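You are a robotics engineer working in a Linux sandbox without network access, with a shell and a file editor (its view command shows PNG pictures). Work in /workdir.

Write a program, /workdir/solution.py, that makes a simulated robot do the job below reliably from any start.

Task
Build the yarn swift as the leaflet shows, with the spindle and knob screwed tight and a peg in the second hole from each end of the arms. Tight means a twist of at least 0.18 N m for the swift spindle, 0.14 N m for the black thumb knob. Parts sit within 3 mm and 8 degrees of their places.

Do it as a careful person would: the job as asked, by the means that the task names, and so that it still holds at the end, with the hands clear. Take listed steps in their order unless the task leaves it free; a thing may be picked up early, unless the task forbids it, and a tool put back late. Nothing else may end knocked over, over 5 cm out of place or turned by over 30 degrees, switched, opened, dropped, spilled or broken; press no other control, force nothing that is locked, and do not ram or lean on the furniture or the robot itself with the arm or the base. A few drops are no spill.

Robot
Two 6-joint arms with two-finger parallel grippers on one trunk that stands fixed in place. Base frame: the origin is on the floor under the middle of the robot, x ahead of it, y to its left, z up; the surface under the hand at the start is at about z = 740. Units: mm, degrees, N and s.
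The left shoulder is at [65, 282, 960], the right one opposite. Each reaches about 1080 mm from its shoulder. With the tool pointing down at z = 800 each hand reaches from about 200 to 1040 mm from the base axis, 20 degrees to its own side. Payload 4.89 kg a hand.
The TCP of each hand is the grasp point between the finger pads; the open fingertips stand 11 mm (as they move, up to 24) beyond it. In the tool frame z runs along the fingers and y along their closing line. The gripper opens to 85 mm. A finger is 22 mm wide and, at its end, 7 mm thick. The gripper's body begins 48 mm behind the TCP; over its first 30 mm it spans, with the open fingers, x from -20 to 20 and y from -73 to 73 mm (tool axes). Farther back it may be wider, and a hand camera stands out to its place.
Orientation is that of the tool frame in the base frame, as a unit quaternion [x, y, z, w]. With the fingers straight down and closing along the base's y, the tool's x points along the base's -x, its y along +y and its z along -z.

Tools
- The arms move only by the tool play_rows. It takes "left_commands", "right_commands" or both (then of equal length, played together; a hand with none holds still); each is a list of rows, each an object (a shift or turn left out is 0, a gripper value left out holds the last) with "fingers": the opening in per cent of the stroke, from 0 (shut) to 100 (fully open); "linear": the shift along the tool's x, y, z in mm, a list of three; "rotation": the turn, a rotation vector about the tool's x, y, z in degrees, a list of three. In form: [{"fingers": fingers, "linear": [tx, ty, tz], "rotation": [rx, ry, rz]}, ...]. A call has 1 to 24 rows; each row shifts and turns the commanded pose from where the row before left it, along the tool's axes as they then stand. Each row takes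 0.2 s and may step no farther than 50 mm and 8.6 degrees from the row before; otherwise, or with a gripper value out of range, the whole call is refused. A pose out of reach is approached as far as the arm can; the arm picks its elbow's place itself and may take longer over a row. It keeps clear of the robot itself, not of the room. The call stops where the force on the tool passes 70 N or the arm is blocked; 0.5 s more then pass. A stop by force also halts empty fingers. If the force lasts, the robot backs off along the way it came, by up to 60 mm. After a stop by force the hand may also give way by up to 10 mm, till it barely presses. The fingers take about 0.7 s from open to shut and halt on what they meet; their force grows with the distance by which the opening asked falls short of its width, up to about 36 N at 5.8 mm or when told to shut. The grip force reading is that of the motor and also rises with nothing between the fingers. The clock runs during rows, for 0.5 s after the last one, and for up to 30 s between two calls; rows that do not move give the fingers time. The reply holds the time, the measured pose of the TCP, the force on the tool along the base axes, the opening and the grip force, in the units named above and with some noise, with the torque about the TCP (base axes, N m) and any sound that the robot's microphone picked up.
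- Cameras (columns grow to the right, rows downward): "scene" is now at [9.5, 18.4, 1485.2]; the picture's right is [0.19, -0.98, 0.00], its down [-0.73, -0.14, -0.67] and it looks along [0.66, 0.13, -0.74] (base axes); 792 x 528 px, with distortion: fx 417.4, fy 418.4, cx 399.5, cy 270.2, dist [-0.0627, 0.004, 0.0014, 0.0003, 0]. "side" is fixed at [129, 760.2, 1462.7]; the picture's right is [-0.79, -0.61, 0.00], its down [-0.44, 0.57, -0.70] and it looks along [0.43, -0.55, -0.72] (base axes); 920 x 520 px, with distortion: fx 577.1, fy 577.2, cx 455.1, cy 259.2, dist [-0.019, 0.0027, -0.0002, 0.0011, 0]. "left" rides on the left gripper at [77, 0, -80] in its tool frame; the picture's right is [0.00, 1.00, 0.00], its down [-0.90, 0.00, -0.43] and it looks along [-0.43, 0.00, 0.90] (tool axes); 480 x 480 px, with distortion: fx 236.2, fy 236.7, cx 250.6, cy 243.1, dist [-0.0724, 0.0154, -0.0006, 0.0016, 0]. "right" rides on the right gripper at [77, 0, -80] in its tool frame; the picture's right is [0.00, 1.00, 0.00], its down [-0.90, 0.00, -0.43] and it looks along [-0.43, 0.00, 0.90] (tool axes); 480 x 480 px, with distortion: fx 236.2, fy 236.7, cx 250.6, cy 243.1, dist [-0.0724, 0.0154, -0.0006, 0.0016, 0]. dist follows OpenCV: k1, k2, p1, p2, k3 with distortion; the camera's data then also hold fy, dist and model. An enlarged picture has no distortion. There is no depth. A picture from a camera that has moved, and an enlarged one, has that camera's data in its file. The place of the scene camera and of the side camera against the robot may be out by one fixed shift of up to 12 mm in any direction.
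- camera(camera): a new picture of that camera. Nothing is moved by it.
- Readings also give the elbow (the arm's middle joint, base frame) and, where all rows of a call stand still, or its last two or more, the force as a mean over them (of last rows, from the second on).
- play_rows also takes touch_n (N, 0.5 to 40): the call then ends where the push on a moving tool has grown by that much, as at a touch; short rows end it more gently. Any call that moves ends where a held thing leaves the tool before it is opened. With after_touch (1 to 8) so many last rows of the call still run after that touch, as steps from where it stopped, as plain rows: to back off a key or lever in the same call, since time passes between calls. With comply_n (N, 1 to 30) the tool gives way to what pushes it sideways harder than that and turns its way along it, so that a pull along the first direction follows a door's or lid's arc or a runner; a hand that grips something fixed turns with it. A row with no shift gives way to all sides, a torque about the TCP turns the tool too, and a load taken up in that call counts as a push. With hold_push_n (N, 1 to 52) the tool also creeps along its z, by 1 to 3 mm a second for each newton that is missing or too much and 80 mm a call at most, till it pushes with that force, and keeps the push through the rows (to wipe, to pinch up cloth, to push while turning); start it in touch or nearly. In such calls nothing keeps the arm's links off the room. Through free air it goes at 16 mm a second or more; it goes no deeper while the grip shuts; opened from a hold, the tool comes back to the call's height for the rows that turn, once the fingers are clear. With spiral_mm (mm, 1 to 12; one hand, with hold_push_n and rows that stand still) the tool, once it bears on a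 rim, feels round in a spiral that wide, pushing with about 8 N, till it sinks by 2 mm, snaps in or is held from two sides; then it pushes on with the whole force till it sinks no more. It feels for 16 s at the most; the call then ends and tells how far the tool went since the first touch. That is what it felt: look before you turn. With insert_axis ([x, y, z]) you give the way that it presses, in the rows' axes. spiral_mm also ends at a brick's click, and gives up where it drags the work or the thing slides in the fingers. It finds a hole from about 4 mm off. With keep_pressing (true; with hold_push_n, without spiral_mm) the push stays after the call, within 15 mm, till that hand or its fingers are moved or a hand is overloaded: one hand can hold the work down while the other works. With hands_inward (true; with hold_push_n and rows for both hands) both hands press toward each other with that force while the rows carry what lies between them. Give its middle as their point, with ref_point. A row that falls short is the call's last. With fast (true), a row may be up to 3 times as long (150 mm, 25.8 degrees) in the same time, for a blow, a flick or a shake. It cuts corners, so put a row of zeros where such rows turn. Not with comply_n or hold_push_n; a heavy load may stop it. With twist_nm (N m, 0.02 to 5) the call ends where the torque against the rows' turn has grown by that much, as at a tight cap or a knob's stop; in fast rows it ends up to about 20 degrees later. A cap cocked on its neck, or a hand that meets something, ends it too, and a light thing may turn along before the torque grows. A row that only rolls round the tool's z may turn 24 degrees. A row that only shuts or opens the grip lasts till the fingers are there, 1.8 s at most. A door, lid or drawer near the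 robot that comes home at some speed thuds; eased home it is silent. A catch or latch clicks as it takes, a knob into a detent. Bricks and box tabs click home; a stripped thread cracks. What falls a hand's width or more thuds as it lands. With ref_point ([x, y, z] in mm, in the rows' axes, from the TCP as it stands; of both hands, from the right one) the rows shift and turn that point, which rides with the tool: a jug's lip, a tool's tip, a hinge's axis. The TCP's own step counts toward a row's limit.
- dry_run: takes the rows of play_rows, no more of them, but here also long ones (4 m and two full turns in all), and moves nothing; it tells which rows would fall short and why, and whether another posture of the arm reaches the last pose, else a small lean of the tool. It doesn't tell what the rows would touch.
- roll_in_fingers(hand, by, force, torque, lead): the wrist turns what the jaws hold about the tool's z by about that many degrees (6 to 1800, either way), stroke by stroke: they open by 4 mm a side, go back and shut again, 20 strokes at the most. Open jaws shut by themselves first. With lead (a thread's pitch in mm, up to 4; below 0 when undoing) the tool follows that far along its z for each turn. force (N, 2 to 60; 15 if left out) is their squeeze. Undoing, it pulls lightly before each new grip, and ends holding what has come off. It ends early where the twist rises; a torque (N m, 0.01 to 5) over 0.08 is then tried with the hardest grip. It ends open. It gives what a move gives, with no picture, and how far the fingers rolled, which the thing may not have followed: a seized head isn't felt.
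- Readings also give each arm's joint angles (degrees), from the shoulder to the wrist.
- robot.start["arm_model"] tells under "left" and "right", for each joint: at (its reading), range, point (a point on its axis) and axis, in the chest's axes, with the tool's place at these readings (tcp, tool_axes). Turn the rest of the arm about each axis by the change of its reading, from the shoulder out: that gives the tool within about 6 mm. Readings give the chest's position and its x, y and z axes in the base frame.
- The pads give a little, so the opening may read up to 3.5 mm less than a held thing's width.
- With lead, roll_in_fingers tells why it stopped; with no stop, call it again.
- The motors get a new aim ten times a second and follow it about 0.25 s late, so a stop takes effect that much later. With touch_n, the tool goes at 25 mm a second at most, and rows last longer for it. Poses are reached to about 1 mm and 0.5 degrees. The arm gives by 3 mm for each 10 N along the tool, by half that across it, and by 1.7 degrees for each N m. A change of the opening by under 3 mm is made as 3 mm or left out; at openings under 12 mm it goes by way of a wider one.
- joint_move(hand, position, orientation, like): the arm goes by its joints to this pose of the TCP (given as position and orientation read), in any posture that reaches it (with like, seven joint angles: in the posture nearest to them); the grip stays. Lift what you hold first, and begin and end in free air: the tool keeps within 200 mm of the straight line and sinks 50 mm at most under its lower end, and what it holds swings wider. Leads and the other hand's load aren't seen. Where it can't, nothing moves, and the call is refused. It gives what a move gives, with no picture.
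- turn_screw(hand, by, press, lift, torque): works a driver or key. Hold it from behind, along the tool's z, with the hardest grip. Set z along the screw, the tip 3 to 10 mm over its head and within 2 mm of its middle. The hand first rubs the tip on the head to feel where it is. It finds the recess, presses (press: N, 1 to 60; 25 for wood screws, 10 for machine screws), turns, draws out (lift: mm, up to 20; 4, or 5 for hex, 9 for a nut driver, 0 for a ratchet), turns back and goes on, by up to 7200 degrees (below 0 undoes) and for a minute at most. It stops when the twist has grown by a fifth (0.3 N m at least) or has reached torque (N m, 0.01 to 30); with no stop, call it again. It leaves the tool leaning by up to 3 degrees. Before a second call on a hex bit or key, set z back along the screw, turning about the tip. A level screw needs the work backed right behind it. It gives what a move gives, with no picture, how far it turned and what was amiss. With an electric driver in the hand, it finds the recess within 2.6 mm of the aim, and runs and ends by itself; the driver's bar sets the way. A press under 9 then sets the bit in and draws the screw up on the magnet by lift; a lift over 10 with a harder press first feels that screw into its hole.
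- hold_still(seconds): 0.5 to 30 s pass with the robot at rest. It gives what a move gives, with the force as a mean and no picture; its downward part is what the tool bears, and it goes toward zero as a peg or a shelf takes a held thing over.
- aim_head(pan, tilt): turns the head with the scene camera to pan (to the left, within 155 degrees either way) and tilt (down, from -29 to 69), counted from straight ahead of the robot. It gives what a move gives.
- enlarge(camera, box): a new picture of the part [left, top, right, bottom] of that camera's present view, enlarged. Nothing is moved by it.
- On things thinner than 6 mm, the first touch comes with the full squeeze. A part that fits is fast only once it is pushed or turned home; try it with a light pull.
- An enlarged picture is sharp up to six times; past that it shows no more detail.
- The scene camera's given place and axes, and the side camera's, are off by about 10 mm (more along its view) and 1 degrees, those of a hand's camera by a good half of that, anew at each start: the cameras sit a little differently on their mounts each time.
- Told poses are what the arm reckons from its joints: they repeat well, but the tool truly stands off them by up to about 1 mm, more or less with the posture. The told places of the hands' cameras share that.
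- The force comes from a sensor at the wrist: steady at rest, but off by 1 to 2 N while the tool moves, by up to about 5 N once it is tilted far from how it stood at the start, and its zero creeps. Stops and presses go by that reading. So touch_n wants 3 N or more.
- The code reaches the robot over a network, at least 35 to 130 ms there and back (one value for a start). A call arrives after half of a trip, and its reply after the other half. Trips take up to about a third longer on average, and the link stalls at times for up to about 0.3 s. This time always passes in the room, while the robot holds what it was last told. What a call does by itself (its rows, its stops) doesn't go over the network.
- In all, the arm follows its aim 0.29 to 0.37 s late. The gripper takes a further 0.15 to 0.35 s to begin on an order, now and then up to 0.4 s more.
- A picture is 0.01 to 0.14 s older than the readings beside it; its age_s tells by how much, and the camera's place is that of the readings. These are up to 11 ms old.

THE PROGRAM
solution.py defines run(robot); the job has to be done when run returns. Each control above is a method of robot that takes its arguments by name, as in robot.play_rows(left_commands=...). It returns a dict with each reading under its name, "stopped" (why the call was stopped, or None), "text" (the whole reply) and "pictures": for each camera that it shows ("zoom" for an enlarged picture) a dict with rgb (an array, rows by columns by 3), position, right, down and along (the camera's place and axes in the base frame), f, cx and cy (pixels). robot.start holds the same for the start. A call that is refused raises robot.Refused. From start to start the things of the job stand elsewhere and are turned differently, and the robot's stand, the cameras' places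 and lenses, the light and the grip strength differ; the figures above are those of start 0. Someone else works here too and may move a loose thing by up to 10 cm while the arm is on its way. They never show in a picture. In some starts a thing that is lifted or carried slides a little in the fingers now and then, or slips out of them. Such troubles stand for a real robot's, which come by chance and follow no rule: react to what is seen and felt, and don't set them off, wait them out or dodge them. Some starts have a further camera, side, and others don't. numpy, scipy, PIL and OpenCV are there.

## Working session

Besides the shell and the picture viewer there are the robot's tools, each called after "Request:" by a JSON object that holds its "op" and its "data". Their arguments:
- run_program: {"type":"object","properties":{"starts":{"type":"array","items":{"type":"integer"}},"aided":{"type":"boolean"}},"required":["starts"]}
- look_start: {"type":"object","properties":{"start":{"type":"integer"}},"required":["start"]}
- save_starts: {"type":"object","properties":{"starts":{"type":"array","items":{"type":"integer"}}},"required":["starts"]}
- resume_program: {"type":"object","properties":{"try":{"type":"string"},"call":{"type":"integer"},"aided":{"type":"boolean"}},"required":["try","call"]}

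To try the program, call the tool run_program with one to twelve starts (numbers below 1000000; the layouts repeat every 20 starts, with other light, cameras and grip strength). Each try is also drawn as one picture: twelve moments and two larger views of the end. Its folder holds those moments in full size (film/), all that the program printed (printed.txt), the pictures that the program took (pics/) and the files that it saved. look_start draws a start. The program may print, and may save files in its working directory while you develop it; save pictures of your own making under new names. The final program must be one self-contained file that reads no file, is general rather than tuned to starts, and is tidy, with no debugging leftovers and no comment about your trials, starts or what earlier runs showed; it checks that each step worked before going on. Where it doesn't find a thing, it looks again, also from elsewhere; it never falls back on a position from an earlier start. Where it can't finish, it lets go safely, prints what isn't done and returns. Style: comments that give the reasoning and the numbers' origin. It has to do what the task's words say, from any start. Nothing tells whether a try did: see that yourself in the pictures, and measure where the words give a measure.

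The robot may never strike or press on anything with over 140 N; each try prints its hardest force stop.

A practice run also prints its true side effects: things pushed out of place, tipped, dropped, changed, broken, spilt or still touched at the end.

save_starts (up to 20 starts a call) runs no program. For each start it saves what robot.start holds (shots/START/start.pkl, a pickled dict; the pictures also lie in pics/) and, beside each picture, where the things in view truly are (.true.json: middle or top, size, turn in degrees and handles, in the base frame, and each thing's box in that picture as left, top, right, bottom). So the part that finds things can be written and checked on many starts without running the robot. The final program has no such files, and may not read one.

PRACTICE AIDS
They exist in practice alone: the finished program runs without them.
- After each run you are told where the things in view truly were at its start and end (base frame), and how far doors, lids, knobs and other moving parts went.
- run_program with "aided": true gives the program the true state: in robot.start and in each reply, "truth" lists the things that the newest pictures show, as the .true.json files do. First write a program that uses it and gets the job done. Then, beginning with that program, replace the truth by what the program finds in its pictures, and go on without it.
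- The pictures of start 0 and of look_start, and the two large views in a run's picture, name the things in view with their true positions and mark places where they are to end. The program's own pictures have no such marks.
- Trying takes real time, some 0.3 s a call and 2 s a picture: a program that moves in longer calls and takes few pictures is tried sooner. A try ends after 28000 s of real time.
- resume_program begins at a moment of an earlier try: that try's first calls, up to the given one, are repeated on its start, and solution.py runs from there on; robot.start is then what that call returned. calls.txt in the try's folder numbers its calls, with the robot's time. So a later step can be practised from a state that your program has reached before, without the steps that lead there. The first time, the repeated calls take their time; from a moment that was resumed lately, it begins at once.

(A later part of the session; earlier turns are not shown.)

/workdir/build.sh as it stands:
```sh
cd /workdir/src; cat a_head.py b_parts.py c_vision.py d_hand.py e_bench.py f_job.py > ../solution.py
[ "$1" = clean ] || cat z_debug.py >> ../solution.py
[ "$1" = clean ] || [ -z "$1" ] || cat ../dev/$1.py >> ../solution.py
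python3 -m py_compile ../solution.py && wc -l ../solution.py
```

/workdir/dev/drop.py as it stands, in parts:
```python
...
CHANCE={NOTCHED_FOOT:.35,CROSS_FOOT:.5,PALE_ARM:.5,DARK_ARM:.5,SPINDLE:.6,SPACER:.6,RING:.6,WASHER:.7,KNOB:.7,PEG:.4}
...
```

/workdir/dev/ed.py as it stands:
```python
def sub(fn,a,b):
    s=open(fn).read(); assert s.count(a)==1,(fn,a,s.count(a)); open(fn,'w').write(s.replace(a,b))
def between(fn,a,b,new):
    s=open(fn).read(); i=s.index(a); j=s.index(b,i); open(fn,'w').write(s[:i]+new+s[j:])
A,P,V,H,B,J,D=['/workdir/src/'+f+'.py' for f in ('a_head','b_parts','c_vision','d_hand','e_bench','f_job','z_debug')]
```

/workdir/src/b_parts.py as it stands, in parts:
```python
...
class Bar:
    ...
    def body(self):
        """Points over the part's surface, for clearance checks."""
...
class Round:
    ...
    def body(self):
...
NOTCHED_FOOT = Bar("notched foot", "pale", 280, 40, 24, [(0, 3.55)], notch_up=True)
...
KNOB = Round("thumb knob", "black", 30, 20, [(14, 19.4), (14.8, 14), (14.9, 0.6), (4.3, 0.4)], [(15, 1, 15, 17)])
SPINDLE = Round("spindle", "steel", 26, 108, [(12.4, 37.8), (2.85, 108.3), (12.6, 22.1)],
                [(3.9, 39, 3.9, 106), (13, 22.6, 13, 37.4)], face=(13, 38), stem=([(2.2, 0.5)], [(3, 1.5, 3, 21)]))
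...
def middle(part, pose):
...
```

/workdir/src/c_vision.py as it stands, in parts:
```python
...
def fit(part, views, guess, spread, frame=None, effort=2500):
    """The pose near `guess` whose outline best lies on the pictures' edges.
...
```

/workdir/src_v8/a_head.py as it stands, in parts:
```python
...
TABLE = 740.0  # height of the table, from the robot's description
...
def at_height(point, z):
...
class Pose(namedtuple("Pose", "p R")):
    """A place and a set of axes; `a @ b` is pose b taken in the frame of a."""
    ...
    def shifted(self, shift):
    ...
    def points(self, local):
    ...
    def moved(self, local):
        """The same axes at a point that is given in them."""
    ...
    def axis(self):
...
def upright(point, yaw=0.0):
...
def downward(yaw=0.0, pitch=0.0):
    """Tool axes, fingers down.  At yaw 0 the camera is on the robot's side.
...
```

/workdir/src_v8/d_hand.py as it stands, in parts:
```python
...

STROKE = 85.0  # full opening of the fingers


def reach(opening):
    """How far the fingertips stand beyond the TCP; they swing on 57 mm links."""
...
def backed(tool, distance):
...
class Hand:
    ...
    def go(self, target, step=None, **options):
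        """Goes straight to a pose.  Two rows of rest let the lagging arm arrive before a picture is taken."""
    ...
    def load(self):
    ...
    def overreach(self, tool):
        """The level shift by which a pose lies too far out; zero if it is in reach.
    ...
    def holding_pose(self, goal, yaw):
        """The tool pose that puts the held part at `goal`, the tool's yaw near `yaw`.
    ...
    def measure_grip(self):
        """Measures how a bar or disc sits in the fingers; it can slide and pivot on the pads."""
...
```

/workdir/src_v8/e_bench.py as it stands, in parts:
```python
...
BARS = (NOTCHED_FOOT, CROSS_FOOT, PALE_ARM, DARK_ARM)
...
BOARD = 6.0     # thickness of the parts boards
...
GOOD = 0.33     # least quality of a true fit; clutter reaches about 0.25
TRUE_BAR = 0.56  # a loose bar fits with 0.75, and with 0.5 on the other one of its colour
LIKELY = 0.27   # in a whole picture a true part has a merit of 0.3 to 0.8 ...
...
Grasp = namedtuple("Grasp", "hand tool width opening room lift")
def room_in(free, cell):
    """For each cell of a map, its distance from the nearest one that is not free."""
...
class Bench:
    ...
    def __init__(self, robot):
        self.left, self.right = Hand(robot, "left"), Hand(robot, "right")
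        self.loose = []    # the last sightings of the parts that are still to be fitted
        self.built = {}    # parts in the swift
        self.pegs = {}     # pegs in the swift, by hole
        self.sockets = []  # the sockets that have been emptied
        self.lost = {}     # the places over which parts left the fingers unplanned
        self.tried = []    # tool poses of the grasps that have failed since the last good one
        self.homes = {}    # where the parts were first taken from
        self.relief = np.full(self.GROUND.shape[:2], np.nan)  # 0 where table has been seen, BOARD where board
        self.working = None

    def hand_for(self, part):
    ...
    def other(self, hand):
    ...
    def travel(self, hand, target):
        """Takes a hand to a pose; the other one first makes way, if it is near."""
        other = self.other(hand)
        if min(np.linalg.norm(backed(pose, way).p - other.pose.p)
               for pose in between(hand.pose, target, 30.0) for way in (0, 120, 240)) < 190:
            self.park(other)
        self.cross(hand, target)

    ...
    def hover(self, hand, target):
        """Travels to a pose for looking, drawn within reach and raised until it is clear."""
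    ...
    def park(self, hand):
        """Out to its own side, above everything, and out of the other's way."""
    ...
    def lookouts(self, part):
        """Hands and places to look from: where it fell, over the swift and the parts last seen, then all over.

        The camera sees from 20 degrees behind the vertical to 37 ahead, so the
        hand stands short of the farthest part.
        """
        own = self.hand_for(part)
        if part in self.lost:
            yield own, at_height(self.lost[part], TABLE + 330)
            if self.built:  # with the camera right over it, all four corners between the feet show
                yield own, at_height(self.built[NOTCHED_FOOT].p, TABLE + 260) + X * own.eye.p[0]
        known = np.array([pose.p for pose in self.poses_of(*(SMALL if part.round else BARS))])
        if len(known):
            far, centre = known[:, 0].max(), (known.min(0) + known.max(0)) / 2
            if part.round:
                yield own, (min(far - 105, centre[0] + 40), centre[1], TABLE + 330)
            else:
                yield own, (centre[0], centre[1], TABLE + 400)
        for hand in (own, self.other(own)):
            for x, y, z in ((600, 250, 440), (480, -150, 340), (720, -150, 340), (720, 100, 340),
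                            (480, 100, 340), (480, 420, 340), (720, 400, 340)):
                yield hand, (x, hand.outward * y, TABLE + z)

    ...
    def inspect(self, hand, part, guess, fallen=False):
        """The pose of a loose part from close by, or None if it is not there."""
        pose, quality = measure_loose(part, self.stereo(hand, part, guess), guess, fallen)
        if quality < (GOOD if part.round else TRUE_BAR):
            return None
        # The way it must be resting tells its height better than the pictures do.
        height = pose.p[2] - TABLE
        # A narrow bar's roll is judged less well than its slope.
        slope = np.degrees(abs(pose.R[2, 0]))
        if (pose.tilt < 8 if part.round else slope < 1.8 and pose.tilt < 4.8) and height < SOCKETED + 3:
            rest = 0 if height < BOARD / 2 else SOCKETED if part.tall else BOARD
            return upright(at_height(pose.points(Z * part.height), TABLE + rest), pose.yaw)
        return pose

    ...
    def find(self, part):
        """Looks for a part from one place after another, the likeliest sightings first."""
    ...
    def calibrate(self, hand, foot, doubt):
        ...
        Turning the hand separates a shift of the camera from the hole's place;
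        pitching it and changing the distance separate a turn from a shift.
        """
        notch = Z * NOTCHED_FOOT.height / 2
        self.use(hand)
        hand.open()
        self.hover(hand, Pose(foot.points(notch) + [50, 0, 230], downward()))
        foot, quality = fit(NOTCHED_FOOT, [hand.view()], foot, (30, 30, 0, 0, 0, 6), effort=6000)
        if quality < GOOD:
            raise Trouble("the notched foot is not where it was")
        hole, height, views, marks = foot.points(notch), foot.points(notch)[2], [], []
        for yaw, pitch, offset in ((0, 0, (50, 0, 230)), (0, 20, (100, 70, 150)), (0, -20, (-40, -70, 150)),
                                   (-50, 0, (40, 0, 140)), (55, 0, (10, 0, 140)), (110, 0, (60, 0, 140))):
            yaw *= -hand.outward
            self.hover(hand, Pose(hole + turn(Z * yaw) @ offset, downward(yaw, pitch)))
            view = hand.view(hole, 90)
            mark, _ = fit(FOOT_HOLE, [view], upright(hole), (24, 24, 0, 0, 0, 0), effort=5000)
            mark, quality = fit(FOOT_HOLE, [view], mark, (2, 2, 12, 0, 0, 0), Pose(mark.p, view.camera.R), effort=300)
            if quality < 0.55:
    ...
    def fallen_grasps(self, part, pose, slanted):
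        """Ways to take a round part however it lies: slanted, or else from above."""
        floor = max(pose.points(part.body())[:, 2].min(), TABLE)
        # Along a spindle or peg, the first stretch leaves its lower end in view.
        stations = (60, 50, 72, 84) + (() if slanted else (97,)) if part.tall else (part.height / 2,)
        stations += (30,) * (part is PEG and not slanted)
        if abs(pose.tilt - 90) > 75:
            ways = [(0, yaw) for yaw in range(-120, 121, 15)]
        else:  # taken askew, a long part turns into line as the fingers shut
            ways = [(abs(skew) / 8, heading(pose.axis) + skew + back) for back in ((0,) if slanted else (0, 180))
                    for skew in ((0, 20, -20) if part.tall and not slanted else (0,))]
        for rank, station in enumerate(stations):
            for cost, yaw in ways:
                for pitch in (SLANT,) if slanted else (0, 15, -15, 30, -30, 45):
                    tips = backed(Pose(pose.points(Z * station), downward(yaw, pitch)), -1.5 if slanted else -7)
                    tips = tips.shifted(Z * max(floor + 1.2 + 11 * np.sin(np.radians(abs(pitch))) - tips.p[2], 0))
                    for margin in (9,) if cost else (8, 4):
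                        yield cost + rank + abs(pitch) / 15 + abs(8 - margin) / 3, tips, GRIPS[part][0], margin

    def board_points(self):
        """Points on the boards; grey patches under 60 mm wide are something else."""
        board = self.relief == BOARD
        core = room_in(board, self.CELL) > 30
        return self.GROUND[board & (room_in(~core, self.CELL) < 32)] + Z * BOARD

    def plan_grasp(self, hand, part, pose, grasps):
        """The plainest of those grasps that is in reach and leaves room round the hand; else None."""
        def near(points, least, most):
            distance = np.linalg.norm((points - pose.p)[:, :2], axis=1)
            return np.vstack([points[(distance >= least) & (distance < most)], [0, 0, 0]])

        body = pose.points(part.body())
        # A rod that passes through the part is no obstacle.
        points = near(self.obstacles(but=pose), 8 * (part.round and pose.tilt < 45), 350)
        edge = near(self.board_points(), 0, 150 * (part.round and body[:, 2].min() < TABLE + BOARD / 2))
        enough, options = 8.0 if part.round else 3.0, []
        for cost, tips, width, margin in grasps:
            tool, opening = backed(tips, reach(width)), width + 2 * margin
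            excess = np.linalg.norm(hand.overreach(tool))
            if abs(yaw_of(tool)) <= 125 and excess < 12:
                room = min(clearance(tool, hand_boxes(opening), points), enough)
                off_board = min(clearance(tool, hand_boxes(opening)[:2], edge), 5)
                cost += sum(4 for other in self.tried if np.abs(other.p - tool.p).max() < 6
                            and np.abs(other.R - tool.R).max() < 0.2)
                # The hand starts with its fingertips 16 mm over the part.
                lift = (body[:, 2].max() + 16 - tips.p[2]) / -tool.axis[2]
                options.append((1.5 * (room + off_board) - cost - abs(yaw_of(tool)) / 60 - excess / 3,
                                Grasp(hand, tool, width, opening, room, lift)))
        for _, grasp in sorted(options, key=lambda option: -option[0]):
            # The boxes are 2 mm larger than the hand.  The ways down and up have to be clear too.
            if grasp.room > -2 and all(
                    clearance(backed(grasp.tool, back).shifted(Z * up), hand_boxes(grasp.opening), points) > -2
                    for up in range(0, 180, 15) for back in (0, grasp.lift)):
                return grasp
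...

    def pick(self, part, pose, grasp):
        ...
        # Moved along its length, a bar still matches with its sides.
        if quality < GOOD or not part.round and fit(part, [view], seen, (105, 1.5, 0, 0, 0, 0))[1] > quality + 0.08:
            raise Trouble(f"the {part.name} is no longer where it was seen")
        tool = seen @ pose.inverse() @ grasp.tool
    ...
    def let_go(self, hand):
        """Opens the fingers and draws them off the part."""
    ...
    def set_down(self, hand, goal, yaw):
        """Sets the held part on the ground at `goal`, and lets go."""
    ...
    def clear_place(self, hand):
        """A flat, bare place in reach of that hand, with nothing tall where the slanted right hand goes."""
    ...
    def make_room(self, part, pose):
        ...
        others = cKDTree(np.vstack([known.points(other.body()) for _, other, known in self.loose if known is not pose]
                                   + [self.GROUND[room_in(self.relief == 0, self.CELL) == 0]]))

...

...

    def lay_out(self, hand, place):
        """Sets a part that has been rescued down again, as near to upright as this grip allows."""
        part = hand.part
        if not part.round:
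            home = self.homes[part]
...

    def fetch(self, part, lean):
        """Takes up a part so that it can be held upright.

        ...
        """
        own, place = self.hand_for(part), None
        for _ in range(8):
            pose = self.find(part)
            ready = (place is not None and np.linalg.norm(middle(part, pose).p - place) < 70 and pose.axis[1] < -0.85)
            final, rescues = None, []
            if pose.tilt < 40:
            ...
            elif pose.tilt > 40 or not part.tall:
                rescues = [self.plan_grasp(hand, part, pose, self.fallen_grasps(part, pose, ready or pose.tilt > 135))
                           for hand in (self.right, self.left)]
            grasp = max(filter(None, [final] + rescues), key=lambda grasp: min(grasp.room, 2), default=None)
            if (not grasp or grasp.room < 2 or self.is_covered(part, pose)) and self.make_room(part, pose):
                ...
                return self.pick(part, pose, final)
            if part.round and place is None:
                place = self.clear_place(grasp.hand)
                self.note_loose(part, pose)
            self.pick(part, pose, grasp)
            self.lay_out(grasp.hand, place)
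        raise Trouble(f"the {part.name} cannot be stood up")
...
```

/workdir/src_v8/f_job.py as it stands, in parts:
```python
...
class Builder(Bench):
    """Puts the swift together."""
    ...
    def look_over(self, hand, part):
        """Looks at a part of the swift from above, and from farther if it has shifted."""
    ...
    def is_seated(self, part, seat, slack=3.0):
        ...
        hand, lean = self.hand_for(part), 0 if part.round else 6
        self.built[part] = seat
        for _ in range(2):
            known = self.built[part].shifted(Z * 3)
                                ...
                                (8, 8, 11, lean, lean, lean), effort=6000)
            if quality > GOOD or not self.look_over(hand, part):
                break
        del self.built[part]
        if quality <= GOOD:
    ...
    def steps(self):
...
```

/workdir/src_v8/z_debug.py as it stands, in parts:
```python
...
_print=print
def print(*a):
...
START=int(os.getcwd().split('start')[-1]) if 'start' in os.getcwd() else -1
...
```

View /tmp/a.png

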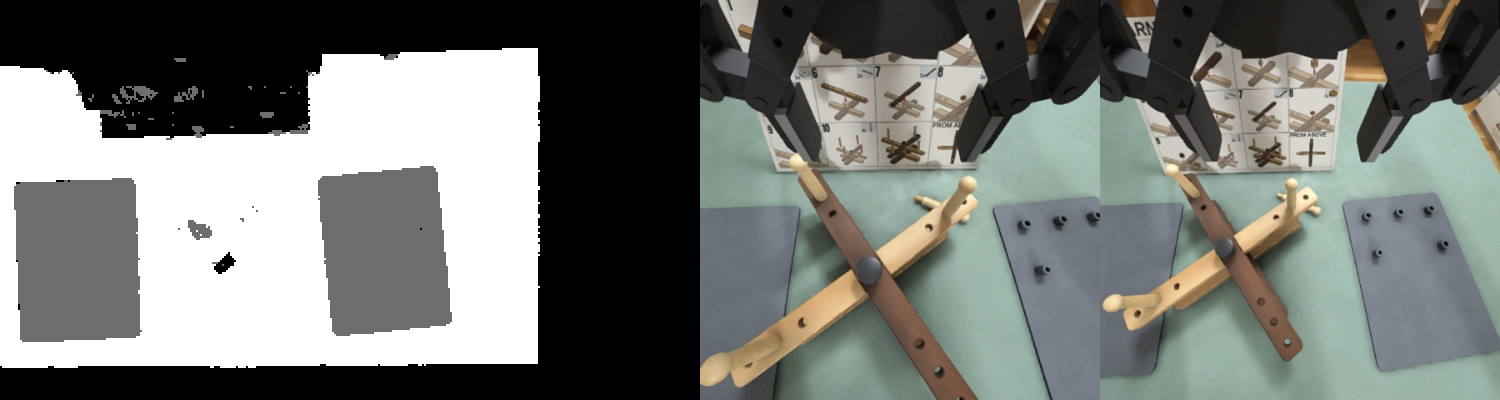

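```bash
cd /workdir/dev && cat > e3.py <<'E'
from ed import *
between(B,'    def board_points(self):','    def plan_grasp(','''    def patch(self, cells):
        """The points of those cells of the map; specks under 60 mm wide are shadows or parts, and left out."""
        core = room_in(cells, self.CELL) > 30
        return self.GROUND[cells & (room_in(~core, self.CELL) < 42)]

''')
sub(B,'edge = near(self.board_points(), 0, 150 * (part.round and body[:, 2].min() < TABLE + BOARD / 2))',
'''on_table = part.round and body[:, 2].min() < TABLE + BOARD / 2
        edge = near(self.patch(self.relief == BOARD) + Z * BOARD, 0, 150 * on_table)''')
sub(B,'+ [self.GROUND[room_in(self.relief == 0, self.CELL) == 0]]))','+ [self.patch(self.relief != 0)]))')
between(B,'        other = self.other(hand)\n        if min(np','            self.park(other)','''        other = self.other(hand)
        if any(np.linalg.norm(backed(pose, back).p - backed(other.pose, other_back).p) < radius + other_radius
               for pose in between(hand.pose, target, 30.0)
               for back, radius in HAND_BALLS for other_back, other_radius in HAND_BALLS):
''')
sub(H,'''STROKE = 85.0  # full opening of the fingers
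''','''STROKE = 85.0  # full opening of the fingers
# Balls round the fingers, the body with its camera, and the wrist: (distance behind the TCP, radius).
HAND_BALLS = (10, 55), (100, 100), (240, 90)
''')
sub(B,'-1.5 if slanted else -7)','-1.5 if slanted else -11)')
sub(B,'''TRUE_BAR = 0.56  #''','''FAINT = 0.27    # the same for the spindle, whose bright steel mirrors its surroundings
TRUE_BAR = 0.56  #''')
sub(B,'if quality < (GOOD if part.round else TRUE_BAR):','if quality < (FAINT if part is SPINDLE else GOOD if part.round else TRUE_BAR):')
sub(B,'''        if quality < GOOD or not part.round and fit(part, [view], seen, (105, 1.5, 0, 0, 0, 0))[1] > quality + 0.08:
''','''        slid = not part.round and fit(part, [view], seen, (105, 1.5, 0, 0, 0, 0))[1] > quality + 0.08
        if slid or quality < (FAINT if part is SPINDLE else GOOD):
''')
sub(J,'''            if quality < GOOD:
                return False
        hand.held''','''            # From a slanted hand the part shows end on, and its collar hides most of the rest.
            if quality < (GOOD if view is side else 0.2):
                return False
        hand.held''')
sub(J,'''        self.built[part] = seat
        for _ in range(2):''','''        # If it does not show there, the topmost bar tells whether the whole swift has moved.
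        witness = ([part] + [bar for bar in BARS if bar in self.built])[-1]
        self.built[part] = seat
        for _ in range(2):''')
sub(J,'''            if quality > GOOD or not self.look_over(hand, part):
                break
        del''','''            if (quality > GOOD or not self.look_over(hand, witness)
                    or np.linalg.norm((self.built[part].p - known.p)[:2]) < 3):
                break
        del''')
sub(B,'''        self.homes = {}    # where the parts were first taken from
''','''        self.homes = {}    # where the parts were first taken from
        self.beds = {}     # the clear places chosen for round parts that have fallen over
''')
sub(B,'''        own, place = self.hand_for(part), None
        for _ in range(8):
            pose = self.find(part)
            ready = (place is not None and np.linalg.norm(middle(part, pose).p - place) < 70 and pose.axis[1] < -0.85)
''','''        own = self.hand_for(part)
        for _ in range(8):
            pose = self.find(part)
            bedded = part in self.beds and np.linalg.norm(middle(part, pose).p - self.beds[part]) < 70
            ready = bedded and pose.axis[1] < -0.85
''')
sub(B,'''            if part.round and place is None:
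                place = self.clear_place(grasp.hand)
''','''            if part.round and not bedded:
                self.beds[part] = self.clear_place(grasp.hand)
''')
sub(B,'self.lay_out(grasp.hand, place)','self.lay_out(grasp.hand)')
sub(B,'''    def lay_out(self, hand, place):
        """Sets a part that has been rescued down again, as near to upright as this grip allows."""
        part = hand.part
''','''    def lay_out(self, hand):
        """Sets a part that has been rescued down again, as near to upright as this grip allows."""
        part, place = hand.part, self.beds.get(hand.part)
''')
E
python3 e3.py; cd ..; sh build.sh; grep -B7 "cannot reach its pose" runs/052_start114/log.txt runs/052_start103/log.txt runs/051*/log.txt runs/052_start11[035]/log.txt| grep -v "q 0\.[012]" | cut -c1-220 | head -30; grep -B9 -A3 "met something beside the spindle" runs/052_start107/log.txt | cut -c1-200
```

```text
2264 ../solution.py
runs/052_start114/log.txt-1093.2 c668   grasp right thumb knob [577.9  42.  837.4] tilt 0.9 yaw 0.0 tool yaw 30 pitch 45 open 46 room 2.0
runs/052_start114/log.txt-1093.2 c668   grasp left thumb knob [577.9  42.  837.4] tilt 0.9 yaw 0.0 tool yaw 30 pitch 45 open 46 room 2.0
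runs/052_start114/log.txt-1104.0 c671     spot peg 800 ['0.82@630,-325', '0.74@709,-175', '0.68@710,-325', '0.67@709,-250', '0.26@686,-186']
runs/052_start114/log.txt-1104.0 c671     spot thumb knob 753 ['0.30@614,139', '0.23@682,-331', '0.18@704,-171', '0.17@609,-330', '0.17@686,-254']
runs/052_start114/log.txt-1104.0 c671   survey#165 right [ 542.  -289.4 1069.1]
runs/052_start114/log.txt-1104.0 c671   clear place [ 530. -290.  746.]
runs/052_start114/log.txt-1110.2 c674   fit#166 pick thumb knob q 0.55 [577.8  41.5 837.4] tilt 0.9 yaw 0.0 d [-0.1 -0.5  0. ] | ERR [-0.2 -0.6 -0.6] tilt 0
runs/052_start114/log.txt:1113.2 c677 >>> the right arm cannot reach its pose; starting this step again
--
runs/052_start114/log.txt-1126.4 c686   grasp right thumb knob [578.3  42.  837.3] tilt 0.6 yaw 0.1 tool yaw 15 pitch 45 open 46 room 1.8
runs/052_start114/log.txt-1126.4 c686   grasp left thumb knob [578.3  42.  837.3] tilt 0.6 yaw 0.1 tool yaw 15 pitch 45 open 46 room 1.8
runs/052_start114/log.txt-1137.8 c689     spot peg 800 ['0.84@629,-325', '0.72@709,-175', '0.64@710,-325', '0.64@709,-250', '0.26@686,-186']
runs/052_start114/log.txt-1137.8 c689     spot thumb knob 753 ['0.30@613,138', '0.22@680,-331', '0.19@604,111', '0.19@687,-254', '0.16@702,-172']
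runs/052_start114/log.txt-1137.8 c689   survey#182 right [ 542.1 -289.2 1071.1]
runs/052_start114/log.txt-1137.8 c689   clear place [ 530. -290.  746.]
runs/052_start114/log.txt-1143.6 c692   fit#183 pick thumb knob q 0.57 [577.6  41.3 837.3] tilt 0.6 yaw 0.1 d [-0.7 -0.7  0. ] | ERR [-0.4 -0.8 -0.7] tilt 0
runs/052_start114/log.txt:1146.6 c695 >>> the right arm cannot reach its pose; starting this step again
--
runs/052_start103/log.txt-2746.3 c1587   fit#847 measure_loose peg q 0.40 [696.9 312.  737.2] tilt 77.4 yaw -96.6 d [ -1.9   5.2 -13.1] | ERR [-0.  -5.4 -0.2] tilt 89
runs/052_start103/log.txt-2746.3 c1587   fit#848 measure_loose peg q 0.53 [685.4 213.  746.6] tilt 88.8 yaw 83.3 d [ 8.6 10.  -3.8] | ERR [ 0.5 -0.3 -1.3] tilt 89
runs/052_start103/log.txt-2746.3 c1587   grasp right peg [685.4 213.  746.6] tilt 88.8 yaw 83.3 tool yaw -77 pitch 30 open 33.5 room 8.0
runs/052_start103/log.txt-2746.3 c1587   grasp left peg [685.4 213.  746.6] tilt 88.8 yaw 83.3 tool yaw -77 pitch 30 open 33.5 room 8.0
runs/052_start103/log.txt-2746.3 c1587   grasp left dark arm [563.4 230.5 811. ] tilt 0.0 yaw 19.7 tool yaw 20 pitch 0 open 46 room 3.0
runs/052_start103/log.txt-2746.3 c1587   grasp right dark arm [563.4 230.5 811. ] tilt 0.0 yaw 19.7 tool yaw 20 pitch 0 open 46 room 3.0
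runs/052_start103/log.txt-2754.7 c1592   fit#849 pick peg q 0.55 [685.6 212.9 746.6] tilt 88.8 yaw 83.5 d [ 0.3 -0.2  0. ] | ERR [ 0.6 -0.5 -1.3] tilt 89
runs/052_start103/log.txt:2757.5 c1595 >>> the right arm cannot reach its pose; starting this step again
 360.5 c223     spot peg 800 ['0.85@629,-426', '0.44@709,-276', '0.43@709,-351', '0.42@709,-426', '0.23@679,-349']
 360.5 c223     spot spacer 754 ['0.82@491,-454']
 360.5 c223     spot nylon ring 748 ['0.76@423,-282']
 360.5 c223     spot brass washer 748 ['0.73@425,-409']
 360.5 c223     spot thumb knob 753 ['0.49@612,-381', '0.25@473,-450', '0.22@678,-425', '0.19@622,-271', '0.18@646,-428']
 360.5 c223   survey#49 right [ 526.5 -339.7 1070.5]
 360.5 c223   clear place [ 526. -338.  746.]
 366.8 c226   fit#50 pick spindle q 0.49 [ 603.  -242.9  764.8] tilt 101.6 yaw 160.0 d [ 0.6 -0.6  0. ] | ERR [ 1.3  0.2 -1.1] tilt 102
 372.6 c229        r {'touch_n': 6} STOP p [ 557.3 -226.4  779.8] yaw -20.1 F [-0.1 -0.2 -0.6] Tz 0.01 w 25.2
 373.9 c230 >>> the fingers met something beside the spindle; starting this step again
 381.4 c235     spot spindle 801 []
 381.4 c235     spot peg 800 ['0.85@629,-425', '0.85@709,-351', '0.83@709,-276', '0.78@709,-426', '0.21@730,-448']
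 381.4 c235     spot spacer 754 ['0.82@489,-454']
```

```bash
cd /workdir/dev && cat > e4.py <<'E'
from ed import *
sub(B,'stations = (60, 50, 72, 84)','stations = (60, 55, 72, 84)')
sub(B,'''            excess = np.linalg.norm(hand.overreach(tool))
''','''            # The hand starts with its fingertips 16 mm over the part.
            lift = (body[:, 2].max() + 16 - tips.p[2]) / -tool.axis[2]
            excess = max(np.linalg.norm(hand.overreach(backed(tool, back))) for back in (0, lift))
''')
sub(B,'''                # The hand starts with its fingertips 16 mm over the part.
                lift = (body[:, 2].max() + 16 - tips.p[2]) / -tool.axis[2]
''','')
sub(B,'''                rescues = [self.plan_grasp(hand, part, pose, self.fallen_grasps(part, pose, ready or pose.tilt > 135))
                           for hand in (self.right, self.left)]
''','''                # Up to 820 mm from its base, the right hand has reach to spare in any posture.
                hands = sorted((self.right, self.left), key=lambda hand: max(np.hypot(*(pose.p - hand.base)[:2]), 820))
                rescues = [self.plan_grasp(hand, part, pose, self.fallen_grasps(part, pose, ready or pose.tilt > 135))
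                           for hand in hands]
''')
E
python3 e4.py; cd ..; cat xp.sh; ls dev/*_body.py; cat > dev/upside_body.py <<'E'
# knob put on its head / spindle dropped; then the recovery is exercised
def _run(robot):
    b=Builder(robot); h=b.right; S=b.steps()
    S[0][1]()
    G=np.random.default_rng(START)
    b.fetch(KNOB,0)
    place=b.built[NOTCHED_FOOT].p+[-170,-150,0]
    b.set_down(h,upright(place),0)
    for k in range(2):
        b.lost[KNOB]=place
        pose=b.find(KNOB); c=middle(KNOB,pose).p
        tips=backed(Pose(c,downward(-90,-42)),-1.5); tips=tips.shifted(Z*max(TABLE+9-tips.p[2],0))
        b.pick(KNOB,pose,Grasp(h,backed(tips,reach(30)),30,46,8,50))
        h.go(Pose(h.pose.p,downward(-90,48)))
        low=h.load.points(KNOB.body())[:,2].min()
        h.go(h.pose.shifted(Z*(TABLE+9-low)),10); h.go(h.pose.shifted(-Z*14),1.0,touch_n=4); b.let_go(h)
        place=at_height(h.pose.p,TABLE)
    b.lost[KNOB]=place
    print('flipped')
    b.fetch(KNOB,0)
    b.hover(h,h.holding_pose(upright(b.homes[KNOB].p+Z*60),0)); h.measure_grip()
    b.set_down(h,b.homes[KNOB],0)
E
sh xp.sh upside
```

```text
cd /workdir; cat dev/xl.py dev/$1_body.py > dev/$1.py; sh build.sh $1
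dev/p1_body.py
dev/p2_body.py
dev/p3_body.py
dev/p4_body.py
dev/p5_body.py
dev/p6_body.py
dev/p7_body.py
dev/p8_body.py
dev/p9_body.py
dev/q1_body.py
dev/q2_body.py
dev/q3_body.py
dev/s1_body.py
dev/t1_body.py
dev/t2_body.py
dev/t3_body.py
2409 ../solution.py
```

```bash
cd /workdir && (cat dev/drop.py; sed 's/def _run/def _upside/' dev/upside_body.py; cat <<'E'
def _run(robot):
    for k in CHANCE: CHANCE[k]=0
    if START<123: return _upside(robot)
    CHANCE[SPINDLE]=1
    b=Builder(robot)
    try:
        for n,s in b.steps()[:3]: s()
        _print('spindle ok')
    except GiveUp as e: _print(e)
    b.park(b.right)
E
) > dev/mix.py; sh build.sh mix
```

```text
2330 ../solution.py
```

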